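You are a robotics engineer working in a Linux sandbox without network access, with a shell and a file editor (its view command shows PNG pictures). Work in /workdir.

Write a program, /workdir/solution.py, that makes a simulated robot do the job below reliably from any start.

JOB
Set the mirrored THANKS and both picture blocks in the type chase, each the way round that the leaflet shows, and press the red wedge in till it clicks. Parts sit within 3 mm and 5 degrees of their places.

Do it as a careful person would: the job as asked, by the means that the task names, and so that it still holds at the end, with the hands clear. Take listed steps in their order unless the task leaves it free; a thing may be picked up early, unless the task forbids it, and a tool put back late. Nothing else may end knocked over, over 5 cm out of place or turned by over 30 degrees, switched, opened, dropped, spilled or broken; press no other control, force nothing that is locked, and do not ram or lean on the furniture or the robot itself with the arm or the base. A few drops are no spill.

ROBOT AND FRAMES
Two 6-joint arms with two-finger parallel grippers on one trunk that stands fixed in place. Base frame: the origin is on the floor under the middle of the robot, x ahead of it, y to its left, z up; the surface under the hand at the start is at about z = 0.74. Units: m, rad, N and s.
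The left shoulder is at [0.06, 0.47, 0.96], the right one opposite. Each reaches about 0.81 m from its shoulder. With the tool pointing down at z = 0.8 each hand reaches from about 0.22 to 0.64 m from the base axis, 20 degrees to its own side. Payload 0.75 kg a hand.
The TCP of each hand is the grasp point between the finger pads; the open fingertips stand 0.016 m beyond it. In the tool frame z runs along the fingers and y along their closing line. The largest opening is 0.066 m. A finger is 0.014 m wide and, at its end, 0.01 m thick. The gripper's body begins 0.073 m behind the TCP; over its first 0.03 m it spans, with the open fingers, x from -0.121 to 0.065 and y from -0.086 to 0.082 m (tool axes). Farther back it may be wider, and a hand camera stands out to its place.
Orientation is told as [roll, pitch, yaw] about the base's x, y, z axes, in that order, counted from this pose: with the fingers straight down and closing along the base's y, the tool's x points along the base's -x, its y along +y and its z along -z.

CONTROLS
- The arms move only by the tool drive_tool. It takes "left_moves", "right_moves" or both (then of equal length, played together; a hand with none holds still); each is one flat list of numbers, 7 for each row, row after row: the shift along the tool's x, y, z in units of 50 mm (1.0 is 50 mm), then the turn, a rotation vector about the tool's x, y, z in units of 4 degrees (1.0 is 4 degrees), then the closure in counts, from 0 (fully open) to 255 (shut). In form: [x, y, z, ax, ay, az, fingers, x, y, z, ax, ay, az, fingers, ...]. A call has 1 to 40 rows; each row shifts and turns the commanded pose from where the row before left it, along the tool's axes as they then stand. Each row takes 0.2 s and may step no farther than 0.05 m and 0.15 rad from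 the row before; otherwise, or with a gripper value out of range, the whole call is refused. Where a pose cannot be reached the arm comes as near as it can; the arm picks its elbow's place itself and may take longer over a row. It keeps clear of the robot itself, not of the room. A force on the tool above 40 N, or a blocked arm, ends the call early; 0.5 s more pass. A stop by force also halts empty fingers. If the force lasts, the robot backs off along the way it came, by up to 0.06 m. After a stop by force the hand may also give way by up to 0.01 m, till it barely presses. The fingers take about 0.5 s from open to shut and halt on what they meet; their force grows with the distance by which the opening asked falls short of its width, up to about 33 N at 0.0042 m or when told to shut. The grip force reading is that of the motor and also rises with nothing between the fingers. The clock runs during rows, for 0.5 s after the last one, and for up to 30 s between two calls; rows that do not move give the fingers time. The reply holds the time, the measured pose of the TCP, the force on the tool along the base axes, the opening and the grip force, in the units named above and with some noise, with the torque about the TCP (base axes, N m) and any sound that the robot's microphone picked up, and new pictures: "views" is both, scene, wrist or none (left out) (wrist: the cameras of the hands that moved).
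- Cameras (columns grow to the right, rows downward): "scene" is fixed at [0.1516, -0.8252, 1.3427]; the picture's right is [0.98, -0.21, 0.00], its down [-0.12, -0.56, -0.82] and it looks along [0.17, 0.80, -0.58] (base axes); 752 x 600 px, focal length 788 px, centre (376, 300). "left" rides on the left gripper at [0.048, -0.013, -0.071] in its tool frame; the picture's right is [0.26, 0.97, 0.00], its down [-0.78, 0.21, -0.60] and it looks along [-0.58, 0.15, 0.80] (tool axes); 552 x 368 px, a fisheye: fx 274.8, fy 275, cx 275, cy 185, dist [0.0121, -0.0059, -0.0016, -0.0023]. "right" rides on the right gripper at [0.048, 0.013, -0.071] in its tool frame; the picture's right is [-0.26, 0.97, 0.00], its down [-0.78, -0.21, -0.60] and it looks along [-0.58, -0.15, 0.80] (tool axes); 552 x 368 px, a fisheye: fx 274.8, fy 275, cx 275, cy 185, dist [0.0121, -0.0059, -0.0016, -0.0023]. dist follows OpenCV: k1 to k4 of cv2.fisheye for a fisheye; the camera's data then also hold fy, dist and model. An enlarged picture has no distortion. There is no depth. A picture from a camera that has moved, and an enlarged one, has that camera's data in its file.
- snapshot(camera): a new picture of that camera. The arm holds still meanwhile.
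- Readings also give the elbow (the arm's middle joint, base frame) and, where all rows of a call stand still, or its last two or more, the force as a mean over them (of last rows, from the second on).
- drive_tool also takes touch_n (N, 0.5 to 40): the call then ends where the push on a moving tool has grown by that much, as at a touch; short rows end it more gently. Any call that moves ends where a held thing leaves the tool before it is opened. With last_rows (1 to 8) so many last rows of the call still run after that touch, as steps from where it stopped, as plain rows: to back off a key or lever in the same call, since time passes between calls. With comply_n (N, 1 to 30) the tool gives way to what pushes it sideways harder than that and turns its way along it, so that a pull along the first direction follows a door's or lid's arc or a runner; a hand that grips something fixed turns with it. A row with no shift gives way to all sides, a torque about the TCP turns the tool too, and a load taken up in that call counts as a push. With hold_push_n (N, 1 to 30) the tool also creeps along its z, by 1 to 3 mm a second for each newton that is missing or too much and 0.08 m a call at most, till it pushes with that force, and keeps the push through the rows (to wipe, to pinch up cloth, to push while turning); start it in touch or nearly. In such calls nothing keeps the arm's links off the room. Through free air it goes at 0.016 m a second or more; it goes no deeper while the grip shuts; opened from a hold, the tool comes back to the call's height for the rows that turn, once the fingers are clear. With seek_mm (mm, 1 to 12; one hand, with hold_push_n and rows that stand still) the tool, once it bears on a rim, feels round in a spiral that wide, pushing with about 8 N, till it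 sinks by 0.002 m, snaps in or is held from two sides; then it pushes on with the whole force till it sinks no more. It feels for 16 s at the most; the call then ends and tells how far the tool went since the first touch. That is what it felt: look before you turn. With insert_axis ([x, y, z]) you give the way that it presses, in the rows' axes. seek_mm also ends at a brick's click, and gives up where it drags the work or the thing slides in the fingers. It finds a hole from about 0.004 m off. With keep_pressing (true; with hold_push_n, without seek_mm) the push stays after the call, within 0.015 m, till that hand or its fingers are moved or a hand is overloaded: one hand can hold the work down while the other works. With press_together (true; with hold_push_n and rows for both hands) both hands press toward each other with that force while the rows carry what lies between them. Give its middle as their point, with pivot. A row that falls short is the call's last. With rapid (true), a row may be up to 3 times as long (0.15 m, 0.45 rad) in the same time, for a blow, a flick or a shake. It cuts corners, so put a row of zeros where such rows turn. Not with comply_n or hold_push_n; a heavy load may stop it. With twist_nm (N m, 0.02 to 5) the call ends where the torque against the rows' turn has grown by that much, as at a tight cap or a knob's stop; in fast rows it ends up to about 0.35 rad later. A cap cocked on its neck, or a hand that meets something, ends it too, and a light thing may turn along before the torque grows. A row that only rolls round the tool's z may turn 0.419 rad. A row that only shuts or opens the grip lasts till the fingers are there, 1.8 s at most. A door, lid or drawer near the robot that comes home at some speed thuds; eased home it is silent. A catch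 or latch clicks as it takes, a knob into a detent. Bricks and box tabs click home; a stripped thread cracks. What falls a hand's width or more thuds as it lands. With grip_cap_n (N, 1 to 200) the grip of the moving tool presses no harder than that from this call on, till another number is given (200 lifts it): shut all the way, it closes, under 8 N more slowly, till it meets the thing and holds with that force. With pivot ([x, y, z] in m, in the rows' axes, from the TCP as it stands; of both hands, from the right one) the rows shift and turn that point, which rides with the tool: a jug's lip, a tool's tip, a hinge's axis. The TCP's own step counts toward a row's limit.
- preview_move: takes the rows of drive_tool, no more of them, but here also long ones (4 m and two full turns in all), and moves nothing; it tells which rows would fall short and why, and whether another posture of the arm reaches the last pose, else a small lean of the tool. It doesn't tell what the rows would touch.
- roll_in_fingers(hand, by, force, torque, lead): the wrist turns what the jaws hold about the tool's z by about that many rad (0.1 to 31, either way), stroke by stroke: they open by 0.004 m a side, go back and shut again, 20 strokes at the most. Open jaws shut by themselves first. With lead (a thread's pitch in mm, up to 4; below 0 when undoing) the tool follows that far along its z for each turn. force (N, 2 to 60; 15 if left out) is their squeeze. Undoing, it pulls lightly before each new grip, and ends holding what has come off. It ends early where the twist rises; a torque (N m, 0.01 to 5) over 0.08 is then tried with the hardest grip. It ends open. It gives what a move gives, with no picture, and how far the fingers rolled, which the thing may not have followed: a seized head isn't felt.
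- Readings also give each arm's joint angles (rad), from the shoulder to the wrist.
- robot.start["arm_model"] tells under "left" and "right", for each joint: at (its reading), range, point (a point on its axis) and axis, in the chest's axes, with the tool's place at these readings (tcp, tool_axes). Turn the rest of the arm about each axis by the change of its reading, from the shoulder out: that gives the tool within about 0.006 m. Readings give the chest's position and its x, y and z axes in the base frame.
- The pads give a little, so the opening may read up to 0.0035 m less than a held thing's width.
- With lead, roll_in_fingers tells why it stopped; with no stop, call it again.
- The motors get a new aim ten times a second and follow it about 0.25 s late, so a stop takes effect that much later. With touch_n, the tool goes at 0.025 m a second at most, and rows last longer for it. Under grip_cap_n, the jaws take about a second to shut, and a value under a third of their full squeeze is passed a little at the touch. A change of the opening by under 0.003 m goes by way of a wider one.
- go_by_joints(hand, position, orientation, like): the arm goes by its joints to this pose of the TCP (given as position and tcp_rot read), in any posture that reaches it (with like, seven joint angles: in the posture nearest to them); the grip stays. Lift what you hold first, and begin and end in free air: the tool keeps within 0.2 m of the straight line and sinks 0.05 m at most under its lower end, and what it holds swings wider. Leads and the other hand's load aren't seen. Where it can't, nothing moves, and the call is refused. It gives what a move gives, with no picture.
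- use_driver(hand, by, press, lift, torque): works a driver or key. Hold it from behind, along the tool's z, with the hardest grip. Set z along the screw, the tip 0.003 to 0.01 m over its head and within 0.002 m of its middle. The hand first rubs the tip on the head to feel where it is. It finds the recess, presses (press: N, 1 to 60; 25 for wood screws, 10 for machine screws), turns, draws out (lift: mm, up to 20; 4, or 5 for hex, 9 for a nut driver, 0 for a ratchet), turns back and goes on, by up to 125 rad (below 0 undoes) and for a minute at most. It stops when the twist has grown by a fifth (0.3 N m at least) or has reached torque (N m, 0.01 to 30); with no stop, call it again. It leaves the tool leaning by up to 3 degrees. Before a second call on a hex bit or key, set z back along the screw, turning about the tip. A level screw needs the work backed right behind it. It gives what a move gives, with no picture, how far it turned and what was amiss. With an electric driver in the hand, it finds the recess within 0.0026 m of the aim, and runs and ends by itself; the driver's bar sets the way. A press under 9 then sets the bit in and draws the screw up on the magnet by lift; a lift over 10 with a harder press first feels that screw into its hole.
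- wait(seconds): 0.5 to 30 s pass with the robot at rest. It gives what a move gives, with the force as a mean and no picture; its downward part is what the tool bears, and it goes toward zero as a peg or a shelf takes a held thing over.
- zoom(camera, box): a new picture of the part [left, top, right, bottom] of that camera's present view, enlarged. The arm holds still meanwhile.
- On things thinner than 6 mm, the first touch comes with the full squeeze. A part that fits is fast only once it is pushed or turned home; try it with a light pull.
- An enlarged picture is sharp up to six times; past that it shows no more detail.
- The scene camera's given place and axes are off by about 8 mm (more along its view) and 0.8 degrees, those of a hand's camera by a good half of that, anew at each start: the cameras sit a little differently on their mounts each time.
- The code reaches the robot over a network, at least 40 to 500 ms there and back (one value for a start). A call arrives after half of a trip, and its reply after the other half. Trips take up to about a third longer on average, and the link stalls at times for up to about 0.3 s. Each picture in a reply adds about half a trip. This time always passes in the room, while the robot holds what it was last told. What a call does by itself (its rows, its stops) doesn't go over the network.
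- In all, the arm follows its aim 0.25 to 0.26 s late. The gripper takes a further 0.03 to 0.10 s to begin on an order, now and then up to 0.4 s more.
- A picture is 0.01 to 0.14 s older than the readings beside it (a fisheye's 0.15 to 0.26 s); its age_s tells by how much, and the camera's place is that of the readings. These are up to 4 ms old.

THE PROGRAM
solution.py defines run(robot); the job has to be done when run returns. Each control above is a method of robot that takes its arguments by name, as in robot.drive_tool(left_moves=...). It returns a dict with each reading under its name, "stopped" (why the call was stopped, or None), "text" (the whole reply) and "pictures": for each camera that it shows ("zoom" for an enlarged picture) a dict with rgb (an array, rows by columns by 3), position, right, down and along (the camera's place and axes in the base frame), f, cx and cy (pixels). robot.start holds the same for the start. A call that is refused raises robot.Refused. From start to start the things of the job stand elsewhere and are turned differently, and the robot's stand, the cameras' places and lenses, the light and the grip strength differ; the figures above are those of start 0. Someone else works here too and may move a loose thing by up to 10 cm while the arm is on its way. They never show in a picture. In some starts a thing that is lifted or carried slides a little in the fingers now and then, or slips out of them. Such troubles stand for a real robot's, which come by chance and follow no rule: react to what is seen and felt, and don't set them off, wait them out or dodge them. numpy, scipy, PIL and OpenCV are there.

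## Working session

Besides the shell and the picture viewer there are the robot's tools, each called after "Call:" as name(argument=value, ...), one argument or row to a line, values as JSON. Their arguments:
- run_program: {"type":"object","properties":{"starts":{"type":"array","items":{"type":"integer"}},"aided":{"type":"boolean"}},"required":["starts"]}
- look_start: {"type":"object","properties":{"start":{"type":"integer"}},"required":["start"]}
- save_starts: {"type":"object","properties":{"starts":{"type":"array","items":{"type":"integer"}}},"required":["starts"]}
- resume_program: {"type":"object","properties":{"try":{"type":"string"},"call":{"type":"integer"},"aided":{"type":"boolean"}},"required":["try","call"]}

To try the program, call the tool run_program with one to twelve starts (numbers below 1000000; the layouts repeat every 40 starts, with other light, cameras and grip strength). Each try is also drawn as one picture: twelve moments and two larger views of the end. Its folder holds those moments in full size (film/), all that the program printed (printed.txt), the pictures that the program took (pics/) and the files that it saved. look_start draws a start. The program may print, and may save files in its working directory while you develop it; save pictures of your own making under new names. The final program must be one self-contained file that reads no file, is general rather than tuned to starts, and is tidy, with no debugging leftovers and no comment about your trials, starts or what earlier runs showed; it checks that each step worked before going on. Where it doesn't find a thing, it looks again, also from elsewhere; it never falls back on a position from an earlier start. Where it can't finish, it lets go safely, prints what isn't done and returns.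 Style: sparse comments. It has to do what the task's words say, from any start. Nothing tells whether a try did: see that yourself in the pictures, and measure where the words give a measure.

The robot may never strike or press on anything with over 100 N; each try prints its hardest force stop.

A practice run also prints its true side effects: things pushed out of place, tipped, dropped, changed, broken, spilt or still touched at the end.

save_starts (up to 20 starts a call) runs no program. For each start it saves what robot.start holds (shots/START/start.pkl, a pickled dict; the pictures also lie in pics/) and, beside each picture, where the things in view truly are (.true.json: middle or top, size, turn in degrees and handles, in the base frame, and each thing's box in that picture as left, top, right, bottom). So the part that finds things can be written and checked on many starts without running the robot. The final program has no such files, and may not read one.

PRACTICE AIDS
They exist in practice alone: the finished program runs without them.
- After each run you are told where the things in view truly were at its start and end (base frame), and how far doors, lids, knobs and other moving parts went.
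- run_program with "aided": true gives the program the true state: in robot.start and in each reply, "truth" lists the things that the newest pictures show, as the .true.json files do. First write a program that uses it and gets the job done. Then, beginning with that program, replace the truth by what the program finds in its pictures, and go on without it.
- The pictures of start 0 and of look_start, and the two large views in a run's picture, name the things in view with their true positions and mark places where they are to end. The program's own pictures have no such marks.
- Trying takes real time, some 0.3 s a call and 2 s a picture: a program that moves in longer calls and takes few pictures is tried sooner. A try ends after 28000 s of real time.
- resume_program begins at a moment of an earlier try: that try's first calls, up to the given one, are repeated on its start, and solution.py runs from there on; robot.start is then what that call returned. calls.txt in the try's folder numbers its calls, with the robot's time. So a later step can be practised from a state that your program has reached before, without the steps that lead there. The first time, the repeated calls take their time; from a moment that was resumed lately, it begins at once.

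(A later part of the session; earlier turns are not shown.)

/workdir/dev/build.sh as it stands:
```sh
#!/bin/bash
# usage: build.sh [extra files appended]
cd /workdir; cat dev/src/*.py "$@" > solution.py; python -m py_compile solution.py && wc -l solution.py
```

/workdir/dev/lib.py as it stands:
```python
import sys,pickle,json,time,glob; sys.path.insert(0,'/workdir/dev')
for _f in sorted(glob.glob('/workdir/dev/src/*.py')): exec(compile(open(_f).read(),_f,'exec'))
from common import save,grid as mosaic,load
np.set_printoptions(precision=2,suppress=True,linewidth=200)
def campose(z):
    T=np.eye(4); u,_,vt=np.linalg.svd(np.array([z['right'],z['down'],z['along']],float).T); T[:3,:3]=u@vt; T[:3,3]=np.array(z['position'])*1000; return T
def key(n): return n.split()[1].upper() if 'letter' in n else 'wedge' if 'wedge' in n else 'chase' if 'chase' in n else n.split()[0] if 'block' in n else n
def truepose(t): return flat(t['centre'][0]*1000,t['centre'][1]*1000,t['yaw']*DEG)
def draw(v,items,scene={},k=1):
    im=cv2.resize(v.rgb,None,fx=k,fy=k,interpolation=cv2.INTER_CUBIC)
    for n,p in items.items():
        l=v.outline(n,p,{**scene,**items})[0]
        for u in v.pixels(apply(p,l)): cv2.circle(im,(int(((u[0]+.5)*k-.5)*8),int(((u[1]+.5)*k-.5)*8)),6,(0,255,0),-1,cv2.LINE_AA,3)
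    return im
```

```bash
cd /workdir && cat dev/src/e_looking.py dev/src/f_planning.py
```

```text
# ---------------------------------------------------------------- getting about and looking

SURVEY_Z = TABLE_Z + TALLEST + 60
SIDES = ((-0.45, 0.25), (-0.2, -0.5), (0.0, 0.5), (-0.6, -0.2))


def best_quality(found):
    return max([one.quality for one in found], default=0)


class Scout:
    """Both arms, with what their cameras have found of the room and of the job's things."""

    def __init__(self, robot):
        self.sounds = []
        self.arms = [Arm(robot, hand, self.sounds) for hand in ('right', 'left')]
        self.room, self.things, self.views = Room(), {}, []

    def others(self, *names):
        return {name: pose for name, pose in self.things.items() if name not in names}

    def scene(self, view):
        """All that is known to be before a view's camera."""
        arm, tool = view.arm, view.arm.tool_at(view.q)
        fingers = {side: tool @ shift(y=side * arm.opening / 2) for side in (1, -1)}
        return {**self.things, **fingers, **({arm.load: tool @ arm.held} if arm.load else {})}

    def route(self, arm, goal):
        """The shortest way to a posture that keeps clear; a load stays low and over the table."""
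        ends, loaded = arm.tool_at(np.array([arm.q, goal])), bool(arm.load)
        lowest = apply(arm.held, SHAPES[arm.load].corners) if loaded else box(-5, 5, -35, 35, TIP, TIP)
        need = min(25, *self.room.clearance(ends) - 3)
        floor = min(TABLE_Z + FLOOR_Z + GLYPH_Z + 8, apply(ends, lowest)[..., 2].min() - 1)
        ways = [[]]
        for share, back, lift in itertools.product((0.1, 0.5, 0.9), (0, 50, 100, 170), (0, 25, 70, 160, 300)):
            place = ends[0, :3, 3] + share * (ends[1, :3, 3] - ends[0, :3, 3]) + (-back, 0, lift)
            if not loaded or look_up(self.room.inland, place) > 30:
                via = arm.joints_for(shift(*np.minimum(place, (np.inf, np.inf, SURVEY_Z))) @ DOWN)
                ways.append([np.r_[via[:5], roll] for roll in (arm.q[5], goal[5])])
        raised = arm.joints_for(shift(z=np.maximum(SURVEY_Z - ends[:, 2, 3], 0)) @ ends)
        ways += [list(raised)] + [[arm.joints_for(shift(-back) @ end) for end in ends] for back in (50, 100) if not loaded]
        best = []
        for way in ways:
            stops = [arm.q, *way, goal]
            path = np.concatenate([arm.glide(*leg) for leg in zip(stops, stops[1:])])
            tools = arm.tool_at(path)
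            short = np.maximum([need - self.room.clearance(tools).min(), floor - apply(tools, lowest)[..., 2].min(),
                                500 * (0.02 - arm.margin(path[:-1]).min(initial=1))], 0).sum()
            best.append((30 * short + len(path) + loaded * tools[:, 2, 3].max() / 5, path))
            if not way and not short:
                break
        return min(best, key=lambda entry: entry[0])[1]

    def travel(self, arm, goal, **options):
        for other in self.arms:
            if other is not arm and not other.parked:
                self.park(other)
        arm.parked = False
        if arm.adrift:
            arm.take_over()
        arm.trim /= 2
        arm.follow(self.route(arm, goal), rest=2, **options)

    def park(self, arm):
        if arm.adrift:
            arm.take_over()
        arm.follow(self.route(arm, arm.joints_for(shift(260, -470 * arm.side, SURVEY_Z) @ DOWN)))
        arm.parked = True

    def viewpoint(self, arm, point, distance, side, yaw=None):
        """A posture that shows a point from about this side, in the part of the picture that the fingers leave free."""
        leans = np.arange(-0.75, 0.76, 0.15)
        yaws = np.arange(12) * 30 * DEG if yaw is None else yaw + np.array([-0.2, 0, 0.2])
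        x, y, z, more = np.reshape(np.meshgrid(leans, leans, yaws, np.arange(0, 280, 35)), (4, -1))
        tools = turn(x, y) @ turn(z=z) @ DOWN
        seen = apply(arm.mount, unit(np.array([0, -0.42, 1])) * (distance + more[:, None]))
        tools[:, :3, 3] = point - np.einsum('ijk,ik->ij', tools[:, :3, :3], seen)
        postures = arm.joints_for(tools)
        sight = apply(tools, arm.mount[:3, 3]) - point
        cost = norm(unit(sight)[:, :2] - side, axis=1) + more / 300 + 0.08 * norm(postures - arm.q, axis=1)
        cost[(arm.margin(postures) < 0.08) | (self.room.clearance(tools) < 30) | (tools[:, 2, 3] < TABLE_Z + 70)] = np.inf
        if self.views:
            cost += look_up(self.room.space, point + np.linspace(0.2, 1, 9)[:, None, None] * sight).min(0) < 1
        return cost.min(), postures[cost.argmin()]

    def look(self, arms, point, distance, half, side, yaw=None):
        """Takes the best placed of these arms to view a point of the table."""
        point = np.array([*point[:2], TABLE_Z + 10])
        choices = [(*self.viewpoint(arm, point, distance, side, yaw), arm) for arm in arms]
        cost, posture, arm = min(choices, key=lambda choice: choice[0] + 0.2 * choice[2].parked)
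        if cost == np.inf:
            return None
        self.travel(arm, posture)
        return arm.zoom_on(point, half)

    def scan(self, arm, side=(-0.25, 0)):
        """Pictures of the arm's half of the table."""
        points = ((380, 480), (380, 290), (380, 90), (600, 90), (600, 290), (600, 480))
        views = [self.look([arm], (x, -y * arm.side), 380, 190, (side[0], -side[1] * arm.side), 0.27 * arm.side)
                 for x, y in points]
        return [view for view in views if view]

    def seat_camera(self, arm):
        """Measures where the camera sits relative to the fingers, with the table behind them."""
        fits = []
        for x, y in ((250, 200), (250, 60), (330, 130), (330, 300)):
            self.travel(arm, arm.joints_for(shift(x, -y * arm.side, SURVEY_Z - 20) @ DOWN))
            fits.append(arm.fingertips())
            if fits[-1].score > 0.72:
                break
        best = max(fits, key=lambda fit: fit.score)
        if best.score < 0.45:
            raise Trouble(f'the {arm.hand} camera does not make out its fingers')
        arm.mount = inv(best.pose) @ arm.mount

    def find_chase(self, views):
        found = []
        for view in sorted(views, key=lambda view: abs(view.middle[1])):
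            found += view.identify([('chase', UPRIGHT)], view.middle, 170)
            if best_quality(found) > 0.6:
                break
        if best_quality(found) < 0.3:
            raise Trouble('the chase is not in sight')
        return levelled(max(found, key=lambda one: one.quality).pose)

    def learn_arms(self, chase):
        """Views the chase from several sides with each hand, and so learns how the arms' readings err."""
        views, sightings = [], []
        for arm in self.arms:
            for yaw, x, y in ((-0.5, -0.1, -0.4), (0.2, -0.35, 0.3), (0.8, 0.1, -0.1), (1.4, -0.5, -0.1),
                              (2.2, -0.3, -0.45), (2.8, -0.2, 0.1)):
                view = self.look([arm], chase[:2, 3], 330, 135, (x, y * arm.side), yaw * arm.side)
                found = view.identify([('chase', UPRIGHT)], chase[:2, 3], 80) if view else []
                if best_quality(found) > 0.3:
                    views.append(view)
                    seen = view.fit('chase', found[0].pose, LOOSE, reach=1.5).pose
                    sightings.append((arm, view.q, inv(view.camera) @ seen))
        if not sightings:
            raise Trouble('the chase is not where it was seen')
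        chase = calibrate(sightings, chase)
        for arm in self.arms:
            misses = [norm((inv(chase) @ arm.camera_at(q) @ seen)[:3, 3]) for one, q, seen in sightings if one is arm]
            if np.sum(np.less(misses, 3)) < 4:
                raise Trouble(f'the {arm.hand} views of the chase do not agree')
        self.things['chase'] = chase
        return views

    @property
    def missing(self):
        return [name for name in SIZES if name not in self.things]

    def read_spot(self, views, centre, radius):
        """What the missing parts' looks make of a spot, from as many of the views as that takes."""
        guesses = [(name, UPRIGHT) for name in self.missing if SIZES[name][0] < 3 * radius]
        found = []
        for view in filter(None, views):
            found += view.identify(guesses, centre, max(8, radius - 12))
            if best_quality(found) > 0.55:
                break
        return found

    def take_in(self, found):
        for quality, name, pose, _ in sorted(found, key=lambda one: -one.quality):
            if quality > 0.3 and name in self.missing and distance_to(self.things, middle_of(name, pose)) > 2:
                self.things[name] = levelled(pose)

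    def find_parts(self, views):
        """Finds the missing parts in these views, then looks more closely at spots that are left over."""
        places, found = list(spots(views, self.things)), []
        for centre, radius in places:
            point = np.r_[centre, TABLE_Z]
            showing = [view for view in views if view.inside(view.pixels(point + box(-15, 15, -15, 15, 0, 20))).all()]
            showing.sort(key=lambda view: abs(unit(view.eye - point)[2] - 0.87))
            found.append(self.read_spot(showing[:3], centre, radius))
        self.take_in([one for entries in found for one in entries])
        for k in np.argsort([-best_quality(entries) for entries in found])[:14]:
            centre, radius = places[k]
            if self.missing and distance_to(self.things, np.r_[centre, TABLE_Z + 10]) > 3:
                closer = (self.look(self.arms, centre, 230, radius + 45, side) for side in SIDES[:2])
                self.take_in(self.read_spot(closer, centre, radius))

    def examine(self, names, centre, radius):
        """Views a spot from several sides for one of these parts, which may have come to rest in any way."""
        base = shift(z=10 * (distance_to({'chase': self.things['chase']}, np.r_[centre, TABLE_Z + 5]) < 0))
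        views = [self.look(self.arms, centre, 170, radius + 45, side) for side in SIDES[:3]]
        views = [(view, self.scene(view)) for view in views if view]
        best = Find(0.3, None, None, None)
        for turns in (FACES[:1], FACES[1:], EDGES):
            guesses = [(name, stance) for name in names for stance in base @ stances(name, turns)]
            for view, scene in views[:2]:
                for one in view.identify(guesses, centre, max(12, radius - 10), scene=scene)[:4]:
                    seen = [other.recognise(one.name, one.pose, 8, [0], around) for other, around in views]
                    quality = np.mean([best_quality(found) for found in seen])
                    if quality > best.quality and distance_to(self.things, middle_of(one.name, one.pose)) > 2:
                        best = one._replace(quality=quality)
            if best.quality > 0.55:
                break
        if best.name:
            self.things[best.name] = best.pose

    def find_lost(self, names, views, near):
        """Examines the spots that are new in these views, the nearest to a point first."""
        places = [place for place in spots(views, self.things) if look_up(self.room.inland, np.r_[place[0], 0]) > 0]
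        for centre, radius in sorted(places, key=lambda place: norm(place[0] - near))[:4]:
            lost = [name for name in names if name in self.missing and SIZES[name][0] < 4 * radius]
            if lost and distance_to(self.others('chase'), np.r_[centre, TABLE_Z + 10]) > 3:
                self.examine(lost, centre, radius)

    def survey(self):
        """Learns the arms, finds the things and maps the room."""
        for arm in self.arms:
            self.park(arm)
        views = []
        for arm in self.arms:
            self.seat_camera(arm)
            views += self.scan(arm)
        views += self.learn_arms(self.find_chase(views))
        for view in views:
            view.camera = view.arm.camera_at(view.q)
        self.views = views
        self.room.carve(views, self.things)
        self.find_parts(views)
        self.room.carve(views, self.things)


# ---------------------------------------------------------------- planning

ORDER = [*LETTERS, 'fern', 'daisy', 'wedge']
HOVER, ALLOWANCE = 36.0, 11.0
TILTS = np.array([-55, -45, -35, -25, -12, 0, 10, 18, 26, 33, 39, 44]) * DEG
SKEWS = np.array([0, -18, 18, -33, 33]) * DEG
RELAY_COST = 1.2
# Places (x, y, width) at which the chase can be gripped.
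BARS = ((-20, -49.7, 16.5), (-10, 0, 20.8), (-10, 50.8, 14.4), (45, 50.8, 14.4))

Grasp = namedtuple('Grasp', 'arm pose width quarter tilt')
Move = namedtuple('Move', 'cost name grasp twist to')


def pinch(x, y, z, quarter, tilt):
    """The tool's pose in a thing's frame, with the fingertips' lower corners at this point."""
    return shift(x, y, z + 5 * abs(np.sin(tilt))) @ turn(z=quarter * 90 * DEG) @ DOWN @ turn(y=tilt) @ shift(z=-TIP)


def seat(name):
    """Where a part belongs in the chase."""
    x0, x1, y0, y1 = POCKETS.get(name, POCKETS['row'])
    if name in POCKETS:
        x = (x0 + x1) / 2
    elif name == 'wedge':
        x = x1 - SIZES[name][0] / 2 - 0.5
    else:
        x = x0 + sum(SIZES[letter][0] for letter in LETTERS[:LETTERS.index(name)]) + SIZES[name][0] / 2
    return shift(x, (y0 + y1) / 2, FLOOR_Z)


def ways_round(name):
    """The turns that leave a part looking the same."""
    return np.array([0, np.pi] if name in ('N', 'wedge') else [0])


def opening_for(grasp, twist):
    """How wide the fingers must be to pass a thing that they are to twist into the grasp."""
    closing = grasp.pose[:3, 1]
    square = min(abs(closing @ twist[:3, :3] @ closing), 1)
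    return min((grasp.width + 20 * np.sqrt(1 - square ** 2)) / square + ALLOWANCE, 66)


def finger_points(opening):
    ends = np.array([finger_corners(side, opening) for side in (1, -1)]).reshape(2, 2, 4, 3)
    rings = np.concatenate([ends[:, 0] + (ends[:, 1] - ends[:, 0]) * s / 75 for s in (0, 6, 12, 18, 26, 36)])
    return np.concatenate([rings, (rings[:, :2] + rings[:, 2:]) / 2], axis=1).reshape(-1, 3)


class Planner(Scout):
    """Chooses hands and grasps, and where to set a part down when no one grasp will do."""

    def __init__(self, robot):
        super().__init__(robot)
        self.setbacks, self.pulls = Counter(), 0

    def grasps(self, name):
        """The wedge is held off its middle, so that the fingers pass the last letter."""
        xs, z = ((3.0, 0, 6.5, 0), 13.0) if name == 'wedge' else ((0,) * 4, 11.5)
        return [Grasp(arm, pinch(xs[quarter] * (abs(tilt) < 0.65), 0, z, quarter, tilt), width, quarter, tilt)
                for quarter, width in enumerate(SIZES[name][1::-1] * 2) if width < 55
                for arm in self.arms for tilt in TILTS]

    def grasps_all_round(self, name):
        """Grasps for turning a part over: along each of its axes, from any side, and of no use at its seat."""
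        low, high = SHAPES[name].bounds
        axes = turn(np.array([0, 0, 0, 0, 90, -90]) * DEG, 0, np.array([0, 90, 180, 270, 0, 0]) * DEG)
        widths = abs(axes[:, :3, 1]) @ (high - low - (0, 0, 1))
        return [Grasp(arm, shift(*(low + high) / 2) @ axes[k] @ turn(y=tilt) @ shift(z=1 - TIP), widths[k], 5 + 2 * k, tilt)
                for k in np.flatnonzero(widths < 55) for arm in self.arms for tilt in np.arange(24) * 15 * DEG]

    def strain(self, grasps, poses):
        """How awkward each grasp is with the thing at each pose, for the joints and for the room."""
        costs = np.full((len(grasps), len(poses)), np.inf)
        for row, grasp in zip(costs, grasps):
            heights = poses[:, 2] @ grasp.pose
            tips = heights @ (0, 0, TIP, 1) - 5 * abs(heights[:, 0])
            fit = np.flatnonzero((heights[:, 2] < -0.5) & (abs(heights[:, 1]) < 0.6) & (tips > TABLE_Z + 1))
            if len(fit):
                tools = shift(z=[[0], [HOVER]]) @ poses[fit] @ grasp.pose
                margin = grasp.arm.margin(grasp.arm.joints_for(tools)).min(0)
                fit, tools, margin = fit[margin > 0.05], tools[:, margin > 0.05], margin[margin > 0.05]
                clearance = self.room.clearance(tools).min(0)
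                cost = 0.6 * np.maximum(1.25 - margin / 0.2, 0) ** 2 + np.maximum(1 - clearance / 18, 0) ** 2
                cost += 0.4 * (np.arcsin(heights[fit, 0]) / 0.6 - 0.15) ** 2
                row[fit] = np.where(clearance > -10, cost, np.inf)
        return costs

    def pick_costs(self, name, grasps, twists):
        """What it costs to take a thing by each grasp, if the closing fingers have to twist it so."""
        poses, others = self.things[name] @ twists, self.others(name)
        costs = self.strain(grasps, poses)
        for row, grasp in zip(costs, grasps):
            for k in np.flatnonzero(row < np.inf):
                tool = poses[k] @ grasp.pose
                points = apply(tool, finger_points(opening_for(grasp, twists[k])))
                hand = distance_to(others, apply(tool, HAND_BALLS[:, :3])) - HAND_BALLS[:, 3]
                room = min(distance_to(others, points).min(), hand.min())
                row[k] += 2 * max(1 - room / 4, 0) ** 2 + 0.4 * self.setbacks[name, grasp.arm, grasp.quarter]
                if points[:, 2].min() < TABLE_Z + 0.5 or name == 'chase' and room < 0:
                    row[k] = np.inf
        return costs

    def seat_costs(self, name, grasps, chases):
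        costs = self.strain(grasps, chases @ seat(name))
        unfit = np.array([grasp.quarter % 2 == 1 or grasp.tilt < -15 * DEG for grasp in grasps])
        costs += np.array([[grasp.tilt > 35 * DEG] for grasp in grasps])
        if name not in POCKETS:
            overhang = np.array([grasp.tilt * (grasp.quarter - 1) for grasp in grasps])
            costs += (2 if name == 'wedge' else 0.5) * np.maximum(overhang - 0.2, 0)[:, None]
        return np.where(unfit[:, None], np.inf, 1.5 * costs)

    def free_places(self, name, avoid, turns):
        """Poses on the table with room round them for a part and the fingers, and what each costs."""
        cells = CELLS[::7, ::7].reshape(-1, 3)
        room = np.minimum(distance_to(avoid, cells + (0, 0, 8)), look_up(self.room.inland, cells))
        room = np.minimum(room, distance_to(self.others(name), cells + (0, 0, 8)))
        room -= norm(SIZES[name][:2]) / 2
        keep = (room > 10) & (abs(cells[:, 1]) < 330) & (cells[:, 0] < 600)
        frames = flat(cells[keep, :1], cells[keep, 1:2], np.arange(12) * 30 * DEG).reshape(-1, 1, 4, 4)
        poses = (frames @ stances(name, turns)).reshape(-1, 4, 4)
        crowding = np.maximum(1 - room[keep] / 30, 0) + abs(cells[keep, 1]) / 2000
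        return poses, np.repeat(crowding, 12 * len(turns)) + 1 - poses[:, 2, 2]

    def plan(self, name, avoid=None):
        """The first move of the best way to a part's seat; with a place to avoid, a move out of that."""
        pose = self.things[name]
        upright = pose[2, 2] > 0.93
        grasps = self.grasps(name) + ([] if upright else self.grasps_all_round(name))
        twists = inv(pose) @ np.array([*spun(name, squared(name, pose), SKEWS), *[pose] * (not upright)])
        twisting = [15 * norm(offset(twist)[3:]) ** 2 for twist in twists]
        twists = (twists @ turn(z=ways_round(name))[:, None]).reshape(-1, 4, 4)
        picks = self.pick_costs(name, grasps, twists) + np.resize(twisting, len(twists))
        twists, picks = twists[picks.argmin(1)], picks.min(1)
        seats = self.seat_costs(name, grasps, (avoid or self.things)['chase'][None])[:, 0]
        best = (picks + seats).argmin()
        move = Move(np.inf if avoid else picks[best] + seats[best], name, grasps[best], twists[best], None)
        extra = RELAY_COST * (2 if name == 'wedge' else 1)
        places, crowding = self.free_places(name, avoid or {}, FACES[:1] if upright else FACES)
        if len(places) and move.cost > extra + seats.min():
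            costs, onward = self.strain(grasps, places), seats
            for _ in range(3):
                rest = (costs + onward[:, None]).min(0) + crowding + extra
                onward = np.minimum(seats, (costs + rest).min(1))
            totals = picks[:, None] + costs + rest + norm((places - pose)[:, :2, 3], axis=1) / 2000
            best, place = np.unravel_index(totals.argmin(), totals.shape)
            if totals.min() < move.cost:
                move = Move(totals.min(), name, grasps[best], twists[best], places[place])
        return move

    def plan_pull(self, names, home):
        """A move that brings the chase's empty seats within easy reach, and the parts in its way; or None."""
        chase = self.things['chase']
        steps = grid(np.arange(-132, 45, 11.0), np.arange(-132, 133, 11.0), 0).reshape(-1, 3)
        steps = steps[np.argsort(norm(steps, axis=1))]
        chases = shift(*steps.T) @ chase

        def trouble(poses):
            return sum(np.minimum(self.seat_costs(name, self.grasps(name), poses).min(0), 30) for name in names)

        staying = trouble(chases[:1])[0]
        if staying < 0.3 * len(names) + 1 or self.pulls == 4:
            return None, []
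        grasps = [Grasp(arm, pinch(x, y, FLOOR_Z + 3, quarter, tilt), width, quarter, tilt) for x, y, width in BARS
                  for arm in self.arms for quarter in (0, 2) for tilt in TILTS]
        pulls = self.pick_costs('chase', grasps, UPRIGHT[None]) + self.strain(grasps, chases) / 3
        pulls += abs(np.cross([chase[:3, :3] @ apply(grasp.pose, (0, 0, TIP)) for grasp in grasps],
                              steps[:, None])[..., 2].T) / 3000
        astray = norm((chases - home)[:, :2, 3], axis=1)
        totals = trouble(chases) + pulls.min(0) / 2 + 1 + astray / 100 + 4 * (astray > 45)
        totals[look_up(self.room.inland, footprint('chase', chases)).min(-1) < 4] = np.inf
        swept = shift(*(steps.T[..., None] * (0.33, 0.66, 1))) @ chase
        blocking = {name: gap('chase', swept, {name: self.things[name]}).min(-1) < 4
                    for name in names if name in self.things}
        totals += RELAY_COST * sum(blocking.values())
        best = totals.argmin()
        if best == 0 or totals[best] > staying:
            return None, []
        move = Move(totals[best], 'chase', grasps[pulls[:, best].argmin()], UPRIGHT, chases[best])
        return move, [name for name, blocks in blocking.items() if blocks[best]]
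```

```bash
cd /workdir && cat dev/src/g_job.py; cat dev/log.py dev/sv.py
```

```text
# ---------------------------------------------------------------- the job

CARRY, RIM = 41.0, CHASE_SIZE[2] - FLOOR_Z
CHASE_SLACK = (5, 5, 3, 0.012, 0.012, 0.03)
SNUG, SEATED = (2, 2, 2, 0.008, 0.008, 0.05), (3, 0.5, 0.7, 0.008, 0.008, 0.02)


def surroundings(name, pose, margin):
    low, high = SHAPES[name].bounds
    return apply(pose, box(low[0] - margin, high[0] + margin, low[1] - margin, high[1] + margin, low[2], high[2]))


def misplacement(name, pose):
    """How a pose in the chase's frame differs from the part's place there."""
    return min((offset(inv(seat(name)) @ pose @ turn(z=way)) for way in ways_round(name)), key=lambda miss: norm(miss[3:]))


class Job(Planner):
    """Moves the parts, checking each step with the hand's camera."""

    def __init__(self, robot):
        super().__init__(robot)
        self.seated, self.last_seen = {}, {}
        self.home, self.lost_chase, self.pull_due = None, False, True
        self.presses = self.searches = 0

    @property
    def clicked(self):
        return bool(self.sounds) and self.sounds[-1] != 'pop'

    def refit(self, view, name, guess, slack, steps):
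        """Fits a part where it is expected and, if that is poor, from these steps away."""
        scene = self.scene(view)
        fit = view.fit(name, guess, slack, scene)
        if fit.score < 0.6:
            fits = [view.fit(name, guess @ nudge(step), slack, scene, anchor=guess) for step in steps]
            fit = max(fit, *fits, key=lambda fit: fit.score * min(fit.count, 80))
        return fit

    def put_chase(self, chase):
        self.things.update({name: chase @ pose for name, pose in self.seated.items()}, chase=chase)

    def see_chase(self, view):
        """Fits the chase where it is expected and, as long as that is poor, from ever farther off."""
        chase, fits = self.things['chase'], []
        for steps in ([(0, 0)], [(-4, 0), (4, 0), (0, -4), (0, 4)], itertools.product((-15, -9, 9, 15), (-4, 0, 4))):
            for step in steps:
                self.put_chase(chase @ shift(*step))
                scene = self.scene(view)
                fits.append(view.fit('chase', scene['chase'], CHASE_SLACK, scene, anchor=levelled(chase)))
            fit = max(fits, key=lambda fit: fit.score * fit.worst)
            if fit.worst > (0.45 if len(fits) == 1 else 0.3):
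                break
        if fit.score < 0.35 or fit.worst < 0.22:
            self.put_chase(chase)
            self.lost_chase = True
            raise Trouble('the chase is not where it was')
        self.put_chase(fit.pose)

    def see_load(self, view):
        """Measures how the part sits between the fingers."""
        arm = view.arm
        closing, across, along = arm.held[1, :3], arm.held[0, :3], arm.held[2, :3]
        slack = (*3 - 2 * abs(closing), *0.01 + 0.07 * abs(closing))
        steps = [(*x * across + z * along, *closing * angle)
                 for x, z, angle in itertools.product((-5, 0, 5), (0, 5), (-0.2, 0, 0.2))]
        fit = self.refit(view, arm.load, arm.part, slack, steps)
        if fit.score < 0.35:
            raise Trouble(f'the {arm.load} does not sit in the fingers as expected')
        arm.held = inv(arm.tool) @ fit.pose

    def see_part(self, arm, name):
        """Looks for a part under the hand."""
        pose = self.things.pop(name)
        view = arm.zoom(surroundings(name, pose, 18))
        ways = np.array([0, 180] if pose[2, 2] > 0.8 else [0])
        found = view.recognise(name, pose, 14, np.add.outer(ways, (-8, 0, 8)).ravel(), self.scene(view))
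        if best_quality(found) < 0.25:
            raise Trouble(f'the {name} is not where it was')
        # Some glyphs differ only by a hair when turned round, so both ways are fitted alike.
        fits = [view.fit(name, way, SNUG, self.scene(view), 1.0) for way in spun(name, found[0].pose, ways * DEG)]
        alike = max(fits, key=lambda fit: fit.score).pose @ turn(z=ways_round(name))
        self.things[name] = min(alike, key=lambda way: norm(offset(inv(pose) @ way)[3:]))

    def take_hold(self, move):
        """Grips a thing; tells False if the closer look calls for a new plan."""
        name, grasp, arm = move.name, move.grasp, move.grasp.arm
        planned = self.things[name]
        self.travel(arm, arm.joints_for(shift(z=HOVER) @ planned @ move.twist @ grasp.pose),
                    closure=closure_for(opening_for(grasp, move.twist)))
        if name == 'chase':
            self.see_chase(arm.zoom(surroundings(name, planned, 5)))
        else:
            self.see_part(arm, name)
        if norm(offset(inv(planned) @ self.things[name])[3:]) > 0.2:
            return False
        pose = self.things[name] @ move.twist
        arm.reach(shift(z=17) @ pose @ grasp.pose, step=8)
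        arm.reach(pose @ grasp.pose)
        arm.open_to(0)
        arm.play([])
        if abs(arm.opening + 1 - grasp.width) > 2.5:
            self.setbacks[name, arm, grasp.quarter] += 1
            raise Trouble(f'the fingers did not close on the sides of the {name}')
        if name != 'chase':
            arm.load, arm.held = name, inv(grasp.pose)
            arm.held[[0, 2], 3] = (inv(arm.tool) @ pose)[[0, 2], 3]
            del self.things[name]
        return True

    def lift(self, arm):
        """Raises the load; one in the row is first eased off its neighbour, which it would drag along."""
        chase, bottom = self.things['chase'], apply(arm.part, SHAPES[arm.load].corners)[:, 2].min()
        if arm.load in LETTERS and 'wedge' not in self.seated and gap(arm.load, arm.part, {'chase': chase}) < -5:
            arm.go(shift(*2.5 * chase[:3, 0]) @ arm.tool, 1)
        arm.go(shift(z=max(TABLE_Z + CARRY - bottom, 0)) @ arm.tool, 8)

    def let_go(self, arm):
        if arm.load:
            self.things[arm.load], arm.load = arm.part, None
        arm.relax()
        above = shift(z=CARRY) @ arm.tool
        arm.open_to(arm.opening + 1 + ALLOWANCE)
        arm.go(above, 6, rest=2)

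    def lower(self, arm, goal):
        """Feels the way down to a pose for the load, and tells where that stops relative to it."""
        places, trim = [(inv(goal) @ arm.part)[:3, 3]], arm.trim
        while places[-1][2] > 0 and (len(places) < 4 or places[-1][2] < places[-3][2] - 1):
            arm.go(goal @ shift(z=max(places[-1][2] - 3, -2)) @ inv(arm.held), 1.5)
            places.append((inv(goal) @ arm.part)[:3, 3])
        arm.trim = trim
        return places[-1]

    def feel_in(self, arm, goal):
        """Lowers the load into a pocket; if it bears on the rim, slides it about there till it sinks."""
        place = first = self.lower(arm, goal)
        sweeps = [(0, 1), (0, -1), (1, 0), (-1, 0), (0, 1), (0, -1)][:6 if arm.load in POCKETS else 2]
        for sweep in np.multiply(sweeps, np.where(first[:2] > 0, -2.5, 2.5)):
            if not RIM - 3.5 < place[2] < RIM + 3:
                break
            arm.go(goal @ shift(*sweep, place[2]) @ inv(arm.held), 0.7, push=4)
            place = (inv(goal) @ arm.part)[:3, 3]
            if place[2] < first[2] - 1.5:
                place = first = self.lower(arm, goal @ shift(*place[:2] / 2))
        return first

    def set_down(self, arm, pose):
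        name = arm.load
        self.lift(arm)
        self.travel(arm, arm.joints_for(shift(z=CARRY) @ pose @ inv(arm.held)))
        self.see_load(arm.zoom(surroundings(name, arm.part, 8)))
        arm.go(shift(z=6) @ pose @ inv(arm.held))
        if self.lower(arm, shift(z=-3) @ pose)[2] > 11:
            raise Trouble(f'something is in the way of the {name}')
        self.let_go(arm)
        self.things[name] = resting(name, self.things[name])

    def pull(self, move):
        arm, step = move.grasp.arm, (move.to - self.things['chase'])[:2, 3]
        if self.take_hold(move):
            start, lead = arm.tool, np.zeros(2)
            self.pulls, self.lost_chase = self.pulls + 1, True
            for _ in range(5):
                arm.go(shift(*step + lead) @ start, 5)
                short = step - (arm.tool - start)[:2, 3]
                if norm(short) < 4:
                    break
                lead = np.clip(lead + 0.7 * short, -30, 30)
            self.put_chase(shift(*step - short) @ self.things['chase'])
            self.let_go(arm)

    def insert(self, arm):
        """Lowers the load into its pocket; a letter goes in a little to the side and is slid home."""
        name = arm.load
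        slid = name in LETTERS and [*LETTERS, 'wedge'][LETTERS.index(name) + 1] not in self.seated
        spare = max([0] + [misplacement(letter, self.seated[letter])[0] for letter in LETTERS if letter in self.seated][-1:])
        entry, bias = seat(name) @ shift(x=(4 + spare) * slid + spare / 2 * (name == 'wedge')), np.zeros(2)

        def hover(height):
            arm.go(self.things['chase'] @ entry @ shift(*bias, height) @ inv(arm.held), rest=2)
            view = arm.zoom(surroundings(name, arm.part, 32))
            self.see_load(view)
            self.see_chase(view)

        miss = misplacement(name, inv(self.things['chase']) @ arm.part)
        if norm(miss[:2]) > 6 or norm(miss[3:]) > 0.2:
            self.lift(arm)
            self.travel(arm, arm.joints_for(self.things['chase'] @ entry @ shift(z=CARRY - FLOOR_Z) @ inv(arm.held)))
            hover(CARRY - FLOOR_Z - 5)
            hover(RIM + 6)
        for _ in range(8):
            miss = self.feel_in(arm, self.things['chase'] @ entry @ shift(*bias))
            if miss[2] < RIM - 3.5:
                break
            bias = np.clip(bias - 0.4 * (miss[:2] + bias), -1.5, 1.5)
            hover(RIM + 6)
        else:
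            raise Trouble(f'the {name} does not go into its pocket')
        place = self.things['chase'] @ seat(name)
        if slid:
            for x in (1.5, -1, -2, -3):
                arm.go(place @ shift(x, 0, min(miss[2] + 1, 4)) @ inv(arm.held), 1)
                if (inv(place) @ arm.part)[0, 3] < 0:
                    break
        if name == 'wedge':
            self.press(arm)
        self.let_go(arm)
        view = arm.zoom(surroundings(name, self.things[name], 40))
        self.see_chase(view)
        if self.sits(view, name) < 1:
            self.inspect([name])

    def press(self, arm):
        """Pushes down ever harder till the wedge clicks."""
        for push in range(4, 28, 4):
            arm.follow([arm.q], push=push, rest=2)
            if self.clicked and push > 4:
                break

    def press_again(self):
        """Presses the wedge, which stands in its place, with the shut fingertips."""
        grasps = self.grasps('wedge')
        grasp = grasps[self.seat_costs('wedge', grasps, self.things['chase'][None]).argmin()]
        arm, top = grasp.arm, seat('wedge') @ shift(z=8) @ grasp.pose
        self.travel(arm, arm.joints_for(shift(z=HOVER - 8) @ self.things['chase'] @ top), closure=closure_for(8))
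        self.see_chase(arm.zoom(surroundings('wedge', self.things['wedge'], 60)))
        for height in (12, 6, 3, 0):
            arm.go(shift(z=height) @ self.things['chase'] @ top, 2)
        self.press(arm)
        self.presses += 1
        arm.relax()
        arm.go(shift(z=HOVER) @ arm.tool, 6)

    def sits(self, view, name):
        """1 if a view shows the part down in its place, -1 if it shows otherwise, 0 if it can't tell."""
        chase = self.things['chase']
        along = misplacement(name, inv(chase) @ self.things[name])[0] * (name in LETTERS)
        steps = [(x, 0, 0, 0, 0, 0) for x in (-3, 3)]
        fit = self.refit(view, name, chase @ seat(name) @ shift(along, 0, 0.7), SEATED, steps)
        if fit.count < 25:
            return 0
        miss = misplacement(name, inv(chase) @ fit.pose)
        play = 2.7 if 'wedge' in self.seated else 4.5
        if fit.score < 0.36 or not -2.7 < miss[0] < play or abs(miss[1:3]).max() > 2 or norm(miss[3:]) > 4 * DEG:
            return -1
        self.things[name], self.seated[name] = fit.pose, inv(chase) @ fit.pose
        return 1

    def inspect(self, names):
        """Views parts in the chase from side after side, till two more views speak for each than against it."""
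        votes = Counter()
        for side in SIDES + SIDES[:2]:
            doubtful = [name for name in names if abs(votes[name]) < 2]
            if not doubtful:
                break
            middle = np.mean([seat(name)[:3, 3] for name in doubtful], axis=0) * 0.7
            view = self.look(self.arms, apply(self.things['chase'], middle), 190, 100, side)
            if view:
                self.see_chase(view)
                votes.update({name: self.sits(view, name) for name in doubtful})
        astray = [name for name in names if votes[name] <= 0]
        for name in astray:
            self.seated.pop(name, None)
            self.last_seen[name] = self.things.pop(name)
        if astray:
            raise Trouble('not in place: ' + ', '.join(astray))

    def carry_out(self, move):
        if move.cost == np.inf:
            self.pull_due = True
            raise Trouble(f'no hand can bring the {move.name} to its place')
        if self.take_hold(move):
            if move.to is None:
                self.insert(move.grasp.arm)
            else:
                self.set_down(move.grasp.arm, move.to)

    def put_aside(self, arm):
        """Sets the load down on the nearest free place."""
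        places, crowding = self.free_places(arm.load, {}, FACES)
        costs = self.strain([Grasp(arm, inv(arm.held), 0, 0, 0)], places)[0] + crowding
        costs += norm((places - arm.part)[:, :3, 3], axis=1) / 300 + np.random.rand(len(costs)) / 4
        self.set_down(arm, places[costs.argmin()])

    def free_hands(self):
        for arm in self.arms:
            if arm.load and arm.opening > 5:
                self.put_aside(arm)
            elif arm.load:
                self.last_seen[arm.load], arm.load = arm.part, None
            if arm.tool[2, 3] < TABLE_Z + HOVER + TIP:
                self.let_go(arm)

    def seek(self):
        """Looks for lost things where they were last seen, and then all over the table."""
        if self.lost_chase:
            views = [self.look(self.arms, self.things['chase'][:2, 3], 380, 200, side) for side in SIDES[:2]]
            self.put_chase(self.find_chase([view for view in views if view]))
            self.lost_chase, self.pull_due = False, True
        lost = [name for name in self.missing if name in self.last_seen]
        for name in lost:
            near = middle_of(name, self.last_seen[name])[:2]
            if name in self.missing and gap(name, resting(name, self.last_seen[name]), {'chase': self.things['chase']}) < -5:
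                self.examine([name], near, SIZES[name][0] / 2 + 10)
            if name in self.missing:
                views = [self.look(self.arms, near, 330, 160, side) for side in SIDES[:2]]
                self.find_lost(lost, [view for view in views if view], near)
        if self.missing:
            self.searches += 1
            views = [view for arm in self.arms for view in self.scan(arm, SIDES[self.searches % len(SIDES)])]
            self.find_lost(lost, views, self.things['chase'][:2, 3])
            if set(self.missing) - set(lost):
                self.find_parts(views)
        if self.missing:
            raise Trouble('not in sight: ' + ', '.join(self.missing))

    def step(self):
        """Does the next thing that is due; tells True when all is done."""
        self.free_hands()
        if not self.views:
            self.survey()
            self.home = self.things['chase']
        self.last_seen.update(self.things)
        names = [name for name in ORDER if name not in self.seated]
        if self.missing or self.lost_chase:
            self.seek()
        elif names and self.pull_due:
            move, blocking = self.plan_pull(names, self.home)
            self.pull_due = bool(blocking)
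            if blocking:
                self.carry_out(self.plan(blocking[0], {'chase': move.to}))
            elif move:
                self.pull(move)
        elif names:
            if names == ['wedge']:
                self.inspect(list(self.seated))
            self.carry_out(self.plan(names[0]))
        elif not self.clicked and self.presses < 3:
            self.press_again()
        else:
            self.inspect(ORDER)
            return True
        return False

    def work(self):
        troubles = Counter()
        for _ in range(120):
            try:
                if self.step():
                    break
            except Trouble as trouble:
                print(f'Trouble: {trouble}.')
                troubles[str(trouble)] += 1
                if troubles[str(trouble)] == 4 or troubles.total() == 25:
                    break
        self.withdraw()
        undone = [f'the {name} is not in its place' for name in ORDER if name not in self.seated]
        undone += ['the wedge has not clicked'] * (not self.clicked)
        print('Not done: ' + '; '.join(undone) + '.' if undone else 'The type is set and the wedge has clicked.')

    def withdraw(self):
        for _ in range(3):
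            try:
                self.free_hands()
                for arm in self.arms:
                    self.park(arm)
                return
            except Trouble as trouble:
                print(f'Trying again: {trouble}.')


def run(robot):
    Job(robot).work()


# ================================================================ development logging
import pickle, time, os, traceback, base64, zlib
np.set_printoptions(precision=2,suppress=True,linewidth=200)
def key(n): return n.split()[1].upper() if 'letter' in n else 'wedge' if 'wedge' in n else 'chase' if 'chase' in n else n.split()[0] if 'block' in n else n
def show(p): return ' '.join('%.1f'%v for v in offset(p)*[1,1,1,57.3,57.3,57.3])
LOG=open('log.txt','w'); CALLS=[0]; NV=[0]; TRUTH={}
def log(*a): print('[%d]'%CALLS[0],*a,file=LOG,flush=True)
class Spy:
    def __init__(s,r): s.r=r; s.start=r.start; s.Refused=r.Refused
    def __getattr__(s,n):
        f=getattr(s.r,n)
        def g(**k):
            o=f(**k); CALLS[0]+=1
            for t in o.get('truth') or []: TRUTH[key(t['name'])]=t
            extra={k:v for k,v in o.items() if not k.startswith(('left','right','chest')) and 'times' not in k and k not in('clock','text','pictures','truth','stopped')}
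            extra.pop('stops so far',0)
            if o.get('stopped') or extra: log('   REPLY',o.get('stopped'),{k:v for k,v in extra.items() if 'stopped' not in k})
            elif any(w in o['text'] for w in ('click','thud','sound')): log('   TEXT',o['text'])
            return o
        return g
def draw(v,items,scene={}):
    im=v.rgb.copy()
    for n,p in items.items():
        l=v.outline(n,p,{**scene,**items})[0]
        for u in v.pixels(apply(p,l)): cv2.circle(im,(int(u[0]*8),int(u[1]*8)),6,(0,255,0),-1,cv2.LINE_AA,3)
    return im
def pack(v): return (v.arm.hand,v.q,v.camera,dict(rgb=cv2.imencode('.png',v.rgb)[1],f=v.focal,cx=v.centre[0]+.35,cy=v.centre[1]+.35))
def keep(tag,v,**k):
    NV[0]+=1; os.makedirs('d',exist_ok=True); pickle.dump(dict(view=pack(v),truth=dict(TRUTH),**k),open('d/%04d_%s.pkl'%(CALLS[0],tag),'wb'))
def wrap(cls,name):
    def deco(f):
        old=getattr(cls,name); setattr(cls,name,lambda self,*a,**k:f(old,self,*a,**k))
    return deco
@wrap(Job,'refit')
def _(old,j,view,name,guess,slack,steps):
    f=old(j,view,name,guess,slack,steps); log('  fit',name,'%.2f'%f.score,f.count,'moved',show(inv(guess)@f.pose))
    keep('fit_'+name,view,name=name,guess=guess,slack=slack,scene=j.scene(view),anchor=None,fit=tuple(f)); return f
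@wrap(Job,'see_chase')
def _(old,j,view):
    guess,scene,fits,fit=j.things['chase'],j.scene(view),[],view.fit
    def spy(*a,**k): fits.append(fit(*a,**k)); return fits[-1]
    view.fit=spy
    try: old(j,view)
    finally:
        del view.fit; f=max(fits,key=lambda f:f.score*f.worst); log('  fit chase %.2f %.2f'%(f.score,f.worst),f.count,'n%d'%len(fits),'moved',show(inv(guess)@f.pose))
        keep('fit_chase',view,name='chase',guess=guess,slack=CHASE_SLACK,scene=scene,anchor=levelled(guess),fit=tuple(f))
@wrap(View,'identify')
def _(old,v,guesses,centre,radius,yaws=ALL_YAWS,scene=None):
    f=[tuple(o) for o in old(v,guesses,centre,radius,yaws,scene)]; names=list(dict(guesses))
    if names!=['chase'] and f and (scene or f[0][0]>.2): log('  identify',np.round(centre),[(n,round(float(q),2),round(yaw_of(p)/DEG),*(['tipped'] if p[2,2]<.5 else [])) for q,n,p,_ in f[:3]],show(inv(flat(*centre,yaw_of(f[0][2])))@f[0][2]) if f else '')
    if scene or (len(guesses)>len(names) and f): keep('id_'+names[0],v,guesses=guesses,centre=centre,radius=radius,yaws=yaws,scene=scene,found=f)
    return [Find(*o) for o in f]
@wrap(Job,'take_hold')
def _(old,j,m):
    g=m.grasp; log('MOVE %s %.1f %s q%d t%d%s%s'%(m.name,m.cost,g.arm.hand[0],g.quarter,round(g.tilt/DEG),' skew%d'%(np.arcsin(np.sin(yaw_of(m.twist)))/DEG) if abs(np.sin(yaw_of(m.twist)))>.1 else '',' ->%d,%d'%tuple(m.to[:2,3]) if m.to is not None else ''),'from',np.round(j.things[m.name][:2,3]),'cpu',round(time.process_time()))
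    try: return old(j,m)
    finally: log('  opening %.1f'%g.arm.opening,show(g.pose@g.arm.held) if g.arm.load else '')
@wrap(Job,'feel_in')
def _(old,j,arm,goal):
    go=arm.go
    def spy(*r,**k): go(*r,**k); log('    sweep' if k.get('push') else '    down',show(inv(goal)@arm.part),arm.force)
    arm.go=spy; log('    from',show(inv(goal)@arm.part),arm.force,'bias',(inv(j.things['chase']@seat(arm.load))@goal)[:2,3])
    try: return old(j,arm,goal)
    finally: del arm.go
@wrap(Job,'press')
def _(old,j,arm):
    fo=arm.follow; goal=j.things['chase']@seat('wedge')
    def spy(*r,**k): o=fo(*r,**k); log('    press',apply(inv(goal)@arm.tool,(0,0,TIP)),arm.force,arm.opening); return o
    arm.follow=spy
    try: return old(j,arm)
    finally: del arm.follow
@wrap(Job,'sits')
def _(old,j,view,name):
    o=old(j,view,name); log('  RESULT',name,misplacement(name,inv(j.things['chase'])@j.things[name])*[1,1,1,57.3,57.3,57.3],('unseen','ok','BAD')[o]); return o
def state(j):
    return dict(job={k:v for k,v in j.__dict__.items() if k not in('robot','arms','room','views','setbacks')},room=(j.room.heights.astype(np.float16),j.room.inland>0),
      arms=[{k:({a:(b if a!='rgb' else b.shape) for a,b in v.items()} if k=='lens' else {a:b for a,b in v.items() if a not in('pictures','truth')} if k=='reply' else v) for k,v in a.__dict__.items() if k!='robot'} for a in j.arms],calls=CALLS[0])
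def revive(o,robot):
    j=Job.__new__(Job); j.__dict__.update(o['job']); j.robot=robot; j.setbacks=Counter(); j.views=[None]; j.__dict__.setdefault('pulls',0); j.__dict__.setdefault('sounds',[]); j.room=Room(); j.room.set(o['room'][0].astype(float),o['room'][1]); j.arms=[]
    for d in o['arms']:
        a=Arm.__new__(Arm); a.adrift=False; a.trim=np.zeros(6); a.reading_bias=np.eye(4); a.__dict__.update(d); a.robot=robot; a.sounds=j.sounds; a.lens['rgb']=np.zeros(a.lens['rgb'],np.uint8); j.arms.append(a)
    CALLS[0]=o['calls']; return j
@wrap(Job,'step')
def _(old,j):
    os.makedirs('s',exist_ok=True); j.views and pickle.dump(state(j),open('s/%04d.pkl'%CALLS[0],'wb'))
    try: return old(j)
    except Trouble as t: log('TROUBLE',t); raise
def dump(job,name='survey.pkl'):
    r=job.arms[0].robot
    o=dict(start={k:v for k,v in r.start.items() if k!='pictures'},lens=r.start['pictures'],things=job.things,found=None,
      arms={a.hand:(a.mount,a.errors) for a in job.arms},views=[(v.arm.hand,v.q,dict(rgb=v.rgb,f=v.focal,cx=v.centre[0]+.35,cy=v.centre[1]+.35)) for v in job.views])
    pickle.dump(o,open(name,'wb'))
@wrap(Job,'survey')
def _(old,j):
    try: old(j)
    finally: dump(j); log('surveyed, missing',j.missing,'cpu',round(time.process_time()))
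TRACK=[]
@wrap(Arm,'follow')
def _(old,a,path,**k):
    q0,aim0=a.q,a.aim; o=old(a,path,**k) or True; TRACK.append(dict(call=CALLS[0],hand=a.hand,q0=q0,aim0=aim0,q=a.q,aim=a.aim,target=path[-1],heading=a.heading,force=a.force,ok=o,who=[f.name for f in traceback.extract_stack()[-9:]],J=a.jacobian(a.q,(0,0,26)))); return o
RESUME=None
_run=run
def run(robot):
    try:
        if RESUME: revive(pickle.loads(zlib.decompress(base64.b64decode(RESUME))),Spy(robot)).work()
        else: _run(Spy(robot))
    except Exception: log(traceback.format_exc()); print(traceback.format_exc()[-600:])
    pickle.dump(TRACK,open('track.pkl','wb')); log('END cpu',round(time.process_time()))
exec(open('/workdir/dev/lib.py').read())
from lay import layout
class R: pass
def restore(folder,cls=None,carve=True):
    o=pickle.load(open(folder+'/survey.pkl','rb')); r=R(); r.start={**o['start'],'pictures':o['lens']}; j=(cls or Scout)(r); A={a.hand:a for a in j.arms}
    for a in j.arms: a.mount,a.errors=o['arms'][a.hand]; a.q=a.joints_for(shift(260,-470*a.side,1070)@DOWN); a.parked=True
    j.things=o['things']; j.found=o['found']
    j.views=[View(p,A[h].camera_at(q),A[h],q) for h,q,p in o['views']]
    if carve: j.room.carve(j.views,j.things)
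    s=int(folder.split('start')[1].strip('/')); T=layout(s%40)
    return j,{key(n):truepose(t) for n,t in T.items() if key(n) in SHAPES}
def opened_view(f):
    o=pickle.load(open(f,'rb')); h,q,cam,p=o['view']; p['rgb']=cv2.imdecode(p['rgb'],1); o['v']=View(p,cam,None,q); o['hand']=h; return o
def revived(f,folder=None):
    o=pickle.load(open(f,'rb')); j=Job.__new__(Job); j.__dict__.update(o['job']); j.setbacks=Counter(); j.views=[None]; j.__dict__.setdefault('pulls',0); j.room=Room(); j.room.set(o['room'][0].astype(float),o['room'][1]); j.arms=[]
    for d in o['arms']:
        a=Arm.__new__(Arm); a.__dict__.update(d); a.lens['rgb']=np.zeros(a.lens['rgb'],np.uint8); j.arms.append(a)
    return j
def show(p): return ' '.join('%.1f'%v for v in offset(p)*[1,1,1,57.3,57.3,57.3])
```

```bash
cd /workdir && cat dev/c15.py; cat dev/sum.py; cat dev/resume.sh; cat dev/ed.py; ls runs/029_start14/s
```

```text
exec(open('/workdir/dev/sv.py').read())
from multiprocessing import Pool
fs=sorted(glob.glob('runs/02[56]*/d/*fit_chase.pkl'))
SL=(5,5,3,.012,.012,.03)
def one(f):
    o=opened_view(f); v=o['v']; g=o['guess']; sc=o['scene']
    seated=[n for n in SIZES if n in sc and in_place(n,inv(g)@sc[n])]
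    def fitted(x,y):
        h=g@shift(x,y); return v.fit('chase',h,SL,{**sc,**{n:h@inv(g)@sc[n] for n in seated}},anchor=o['anchor'])
    a=fitted(0,0)
    if a.worst>=0.4: return None
    r=[a]+[fitted(x,y) for x,y in [(x,0) for x in(-4,4,-8,8,-13,13,-18,18)]+[(x,y) for x in(-6,0,6) for y in(-6,6)]]
    seen=[];out=''
    for x in sorted(r,key=lambda x:-x.score*x.worst):
        d=(inv(g)@x.pose)[:3,3]
        if not any(norm(d-s)<1 for s in seen) and len(seen)<3: seen.append(d); out+=' | %.2f %.2f %d (%.1f %.1f)'%(x.score,x.worst,x.count,*d[:2])
    return f[5:-14]+' first %.2f %.2f (%.1f) logged %.1f'%(a.score,a.worst,(inv(g)@a.pose)[0,3],(inv(g)@o['fit'][0])[0,3])+out
with Pool(2) as p:
    for x in p.map(one,fs):
        if x: print(x)
import sys,glob,re
for f in sorted(sum([glob.glob(f'/workdir/runs/{a}*/log.txt') for a in sys.argv[1:]],[])):
    out=[];tries=0
    for l in open(f):
        m=re.match(r'\[(\d+)\]\s+(.*)',l)
        if not m: continue
        c,t=m.groups()
        if t.startswith('MOVE'): w=re.sub(r' from.*','',t[5:]).split(); out.append('\n  '+(w[0] if float(w[1])<1.3 else ' '.join(w[:5]))+('>' if '->' in t else '')); tries=0
        elif t.startswith('from'): tries+=1
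        elif t.startswith('sweep'): out.append('~')
        elif t.startswith('RESULT'):
            v=[float(x) for x in re.findall(r'-?\d+\.?\d*(?:e[-+]\d+)?',t.split('[')[1])]
            if tries>1: out.append('x%d'%tries)
            tries=0
            if 'BAD' in t or abs(v[0])>1.9: out.append(' %s%s(%.1f)'%('BAD'*('BAD' in t),t.split()[1],v[0]))
        elif t.startswith('TROUBLE'): out.append(' !!['+c+'] '+t[8:75])
        elif t.startswith('REPLY') and 'heard' in t: out.append(' *'+t.split("heard': '")[1].split("'")[0])
        elif t.startswith(('surveyed','END','Traceback')): out.append(' ['+c+'] '+t)
    print(f.split('/')[-2],''.join(out).replace('\n  ',' | '))
#!/bin/bash
# usage: resume.sh runs/NNN_startS/s/CALL.pkl [extras]
cd /workdir; f=$1; shift
python -c "
import base64,zlib;print('RESUME=',base64.b64encode(zlib.compress(open('$f','rb').read())))" > /tmp/resume_state.py
dev/build.sh dev/log.py /tmp/resume_state.py "$@"
def sub(f,a,b):
    f='/workdir/dev/src/'+[n for n in sorted(__import__('os').listdir('/workdir/dev/src')) if n.startswith(f)][0] if len(f)==1 else f
    s=open(f).read(); assert s.count(a)==1,(f,a[:80],s.count(a)); open(f,'w').write(s.replace(a,b))
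0073.pkl
0077.pkl
0095.pkl
0124.pkl
0134.pkl
0139.pkl
0142.pkl
```

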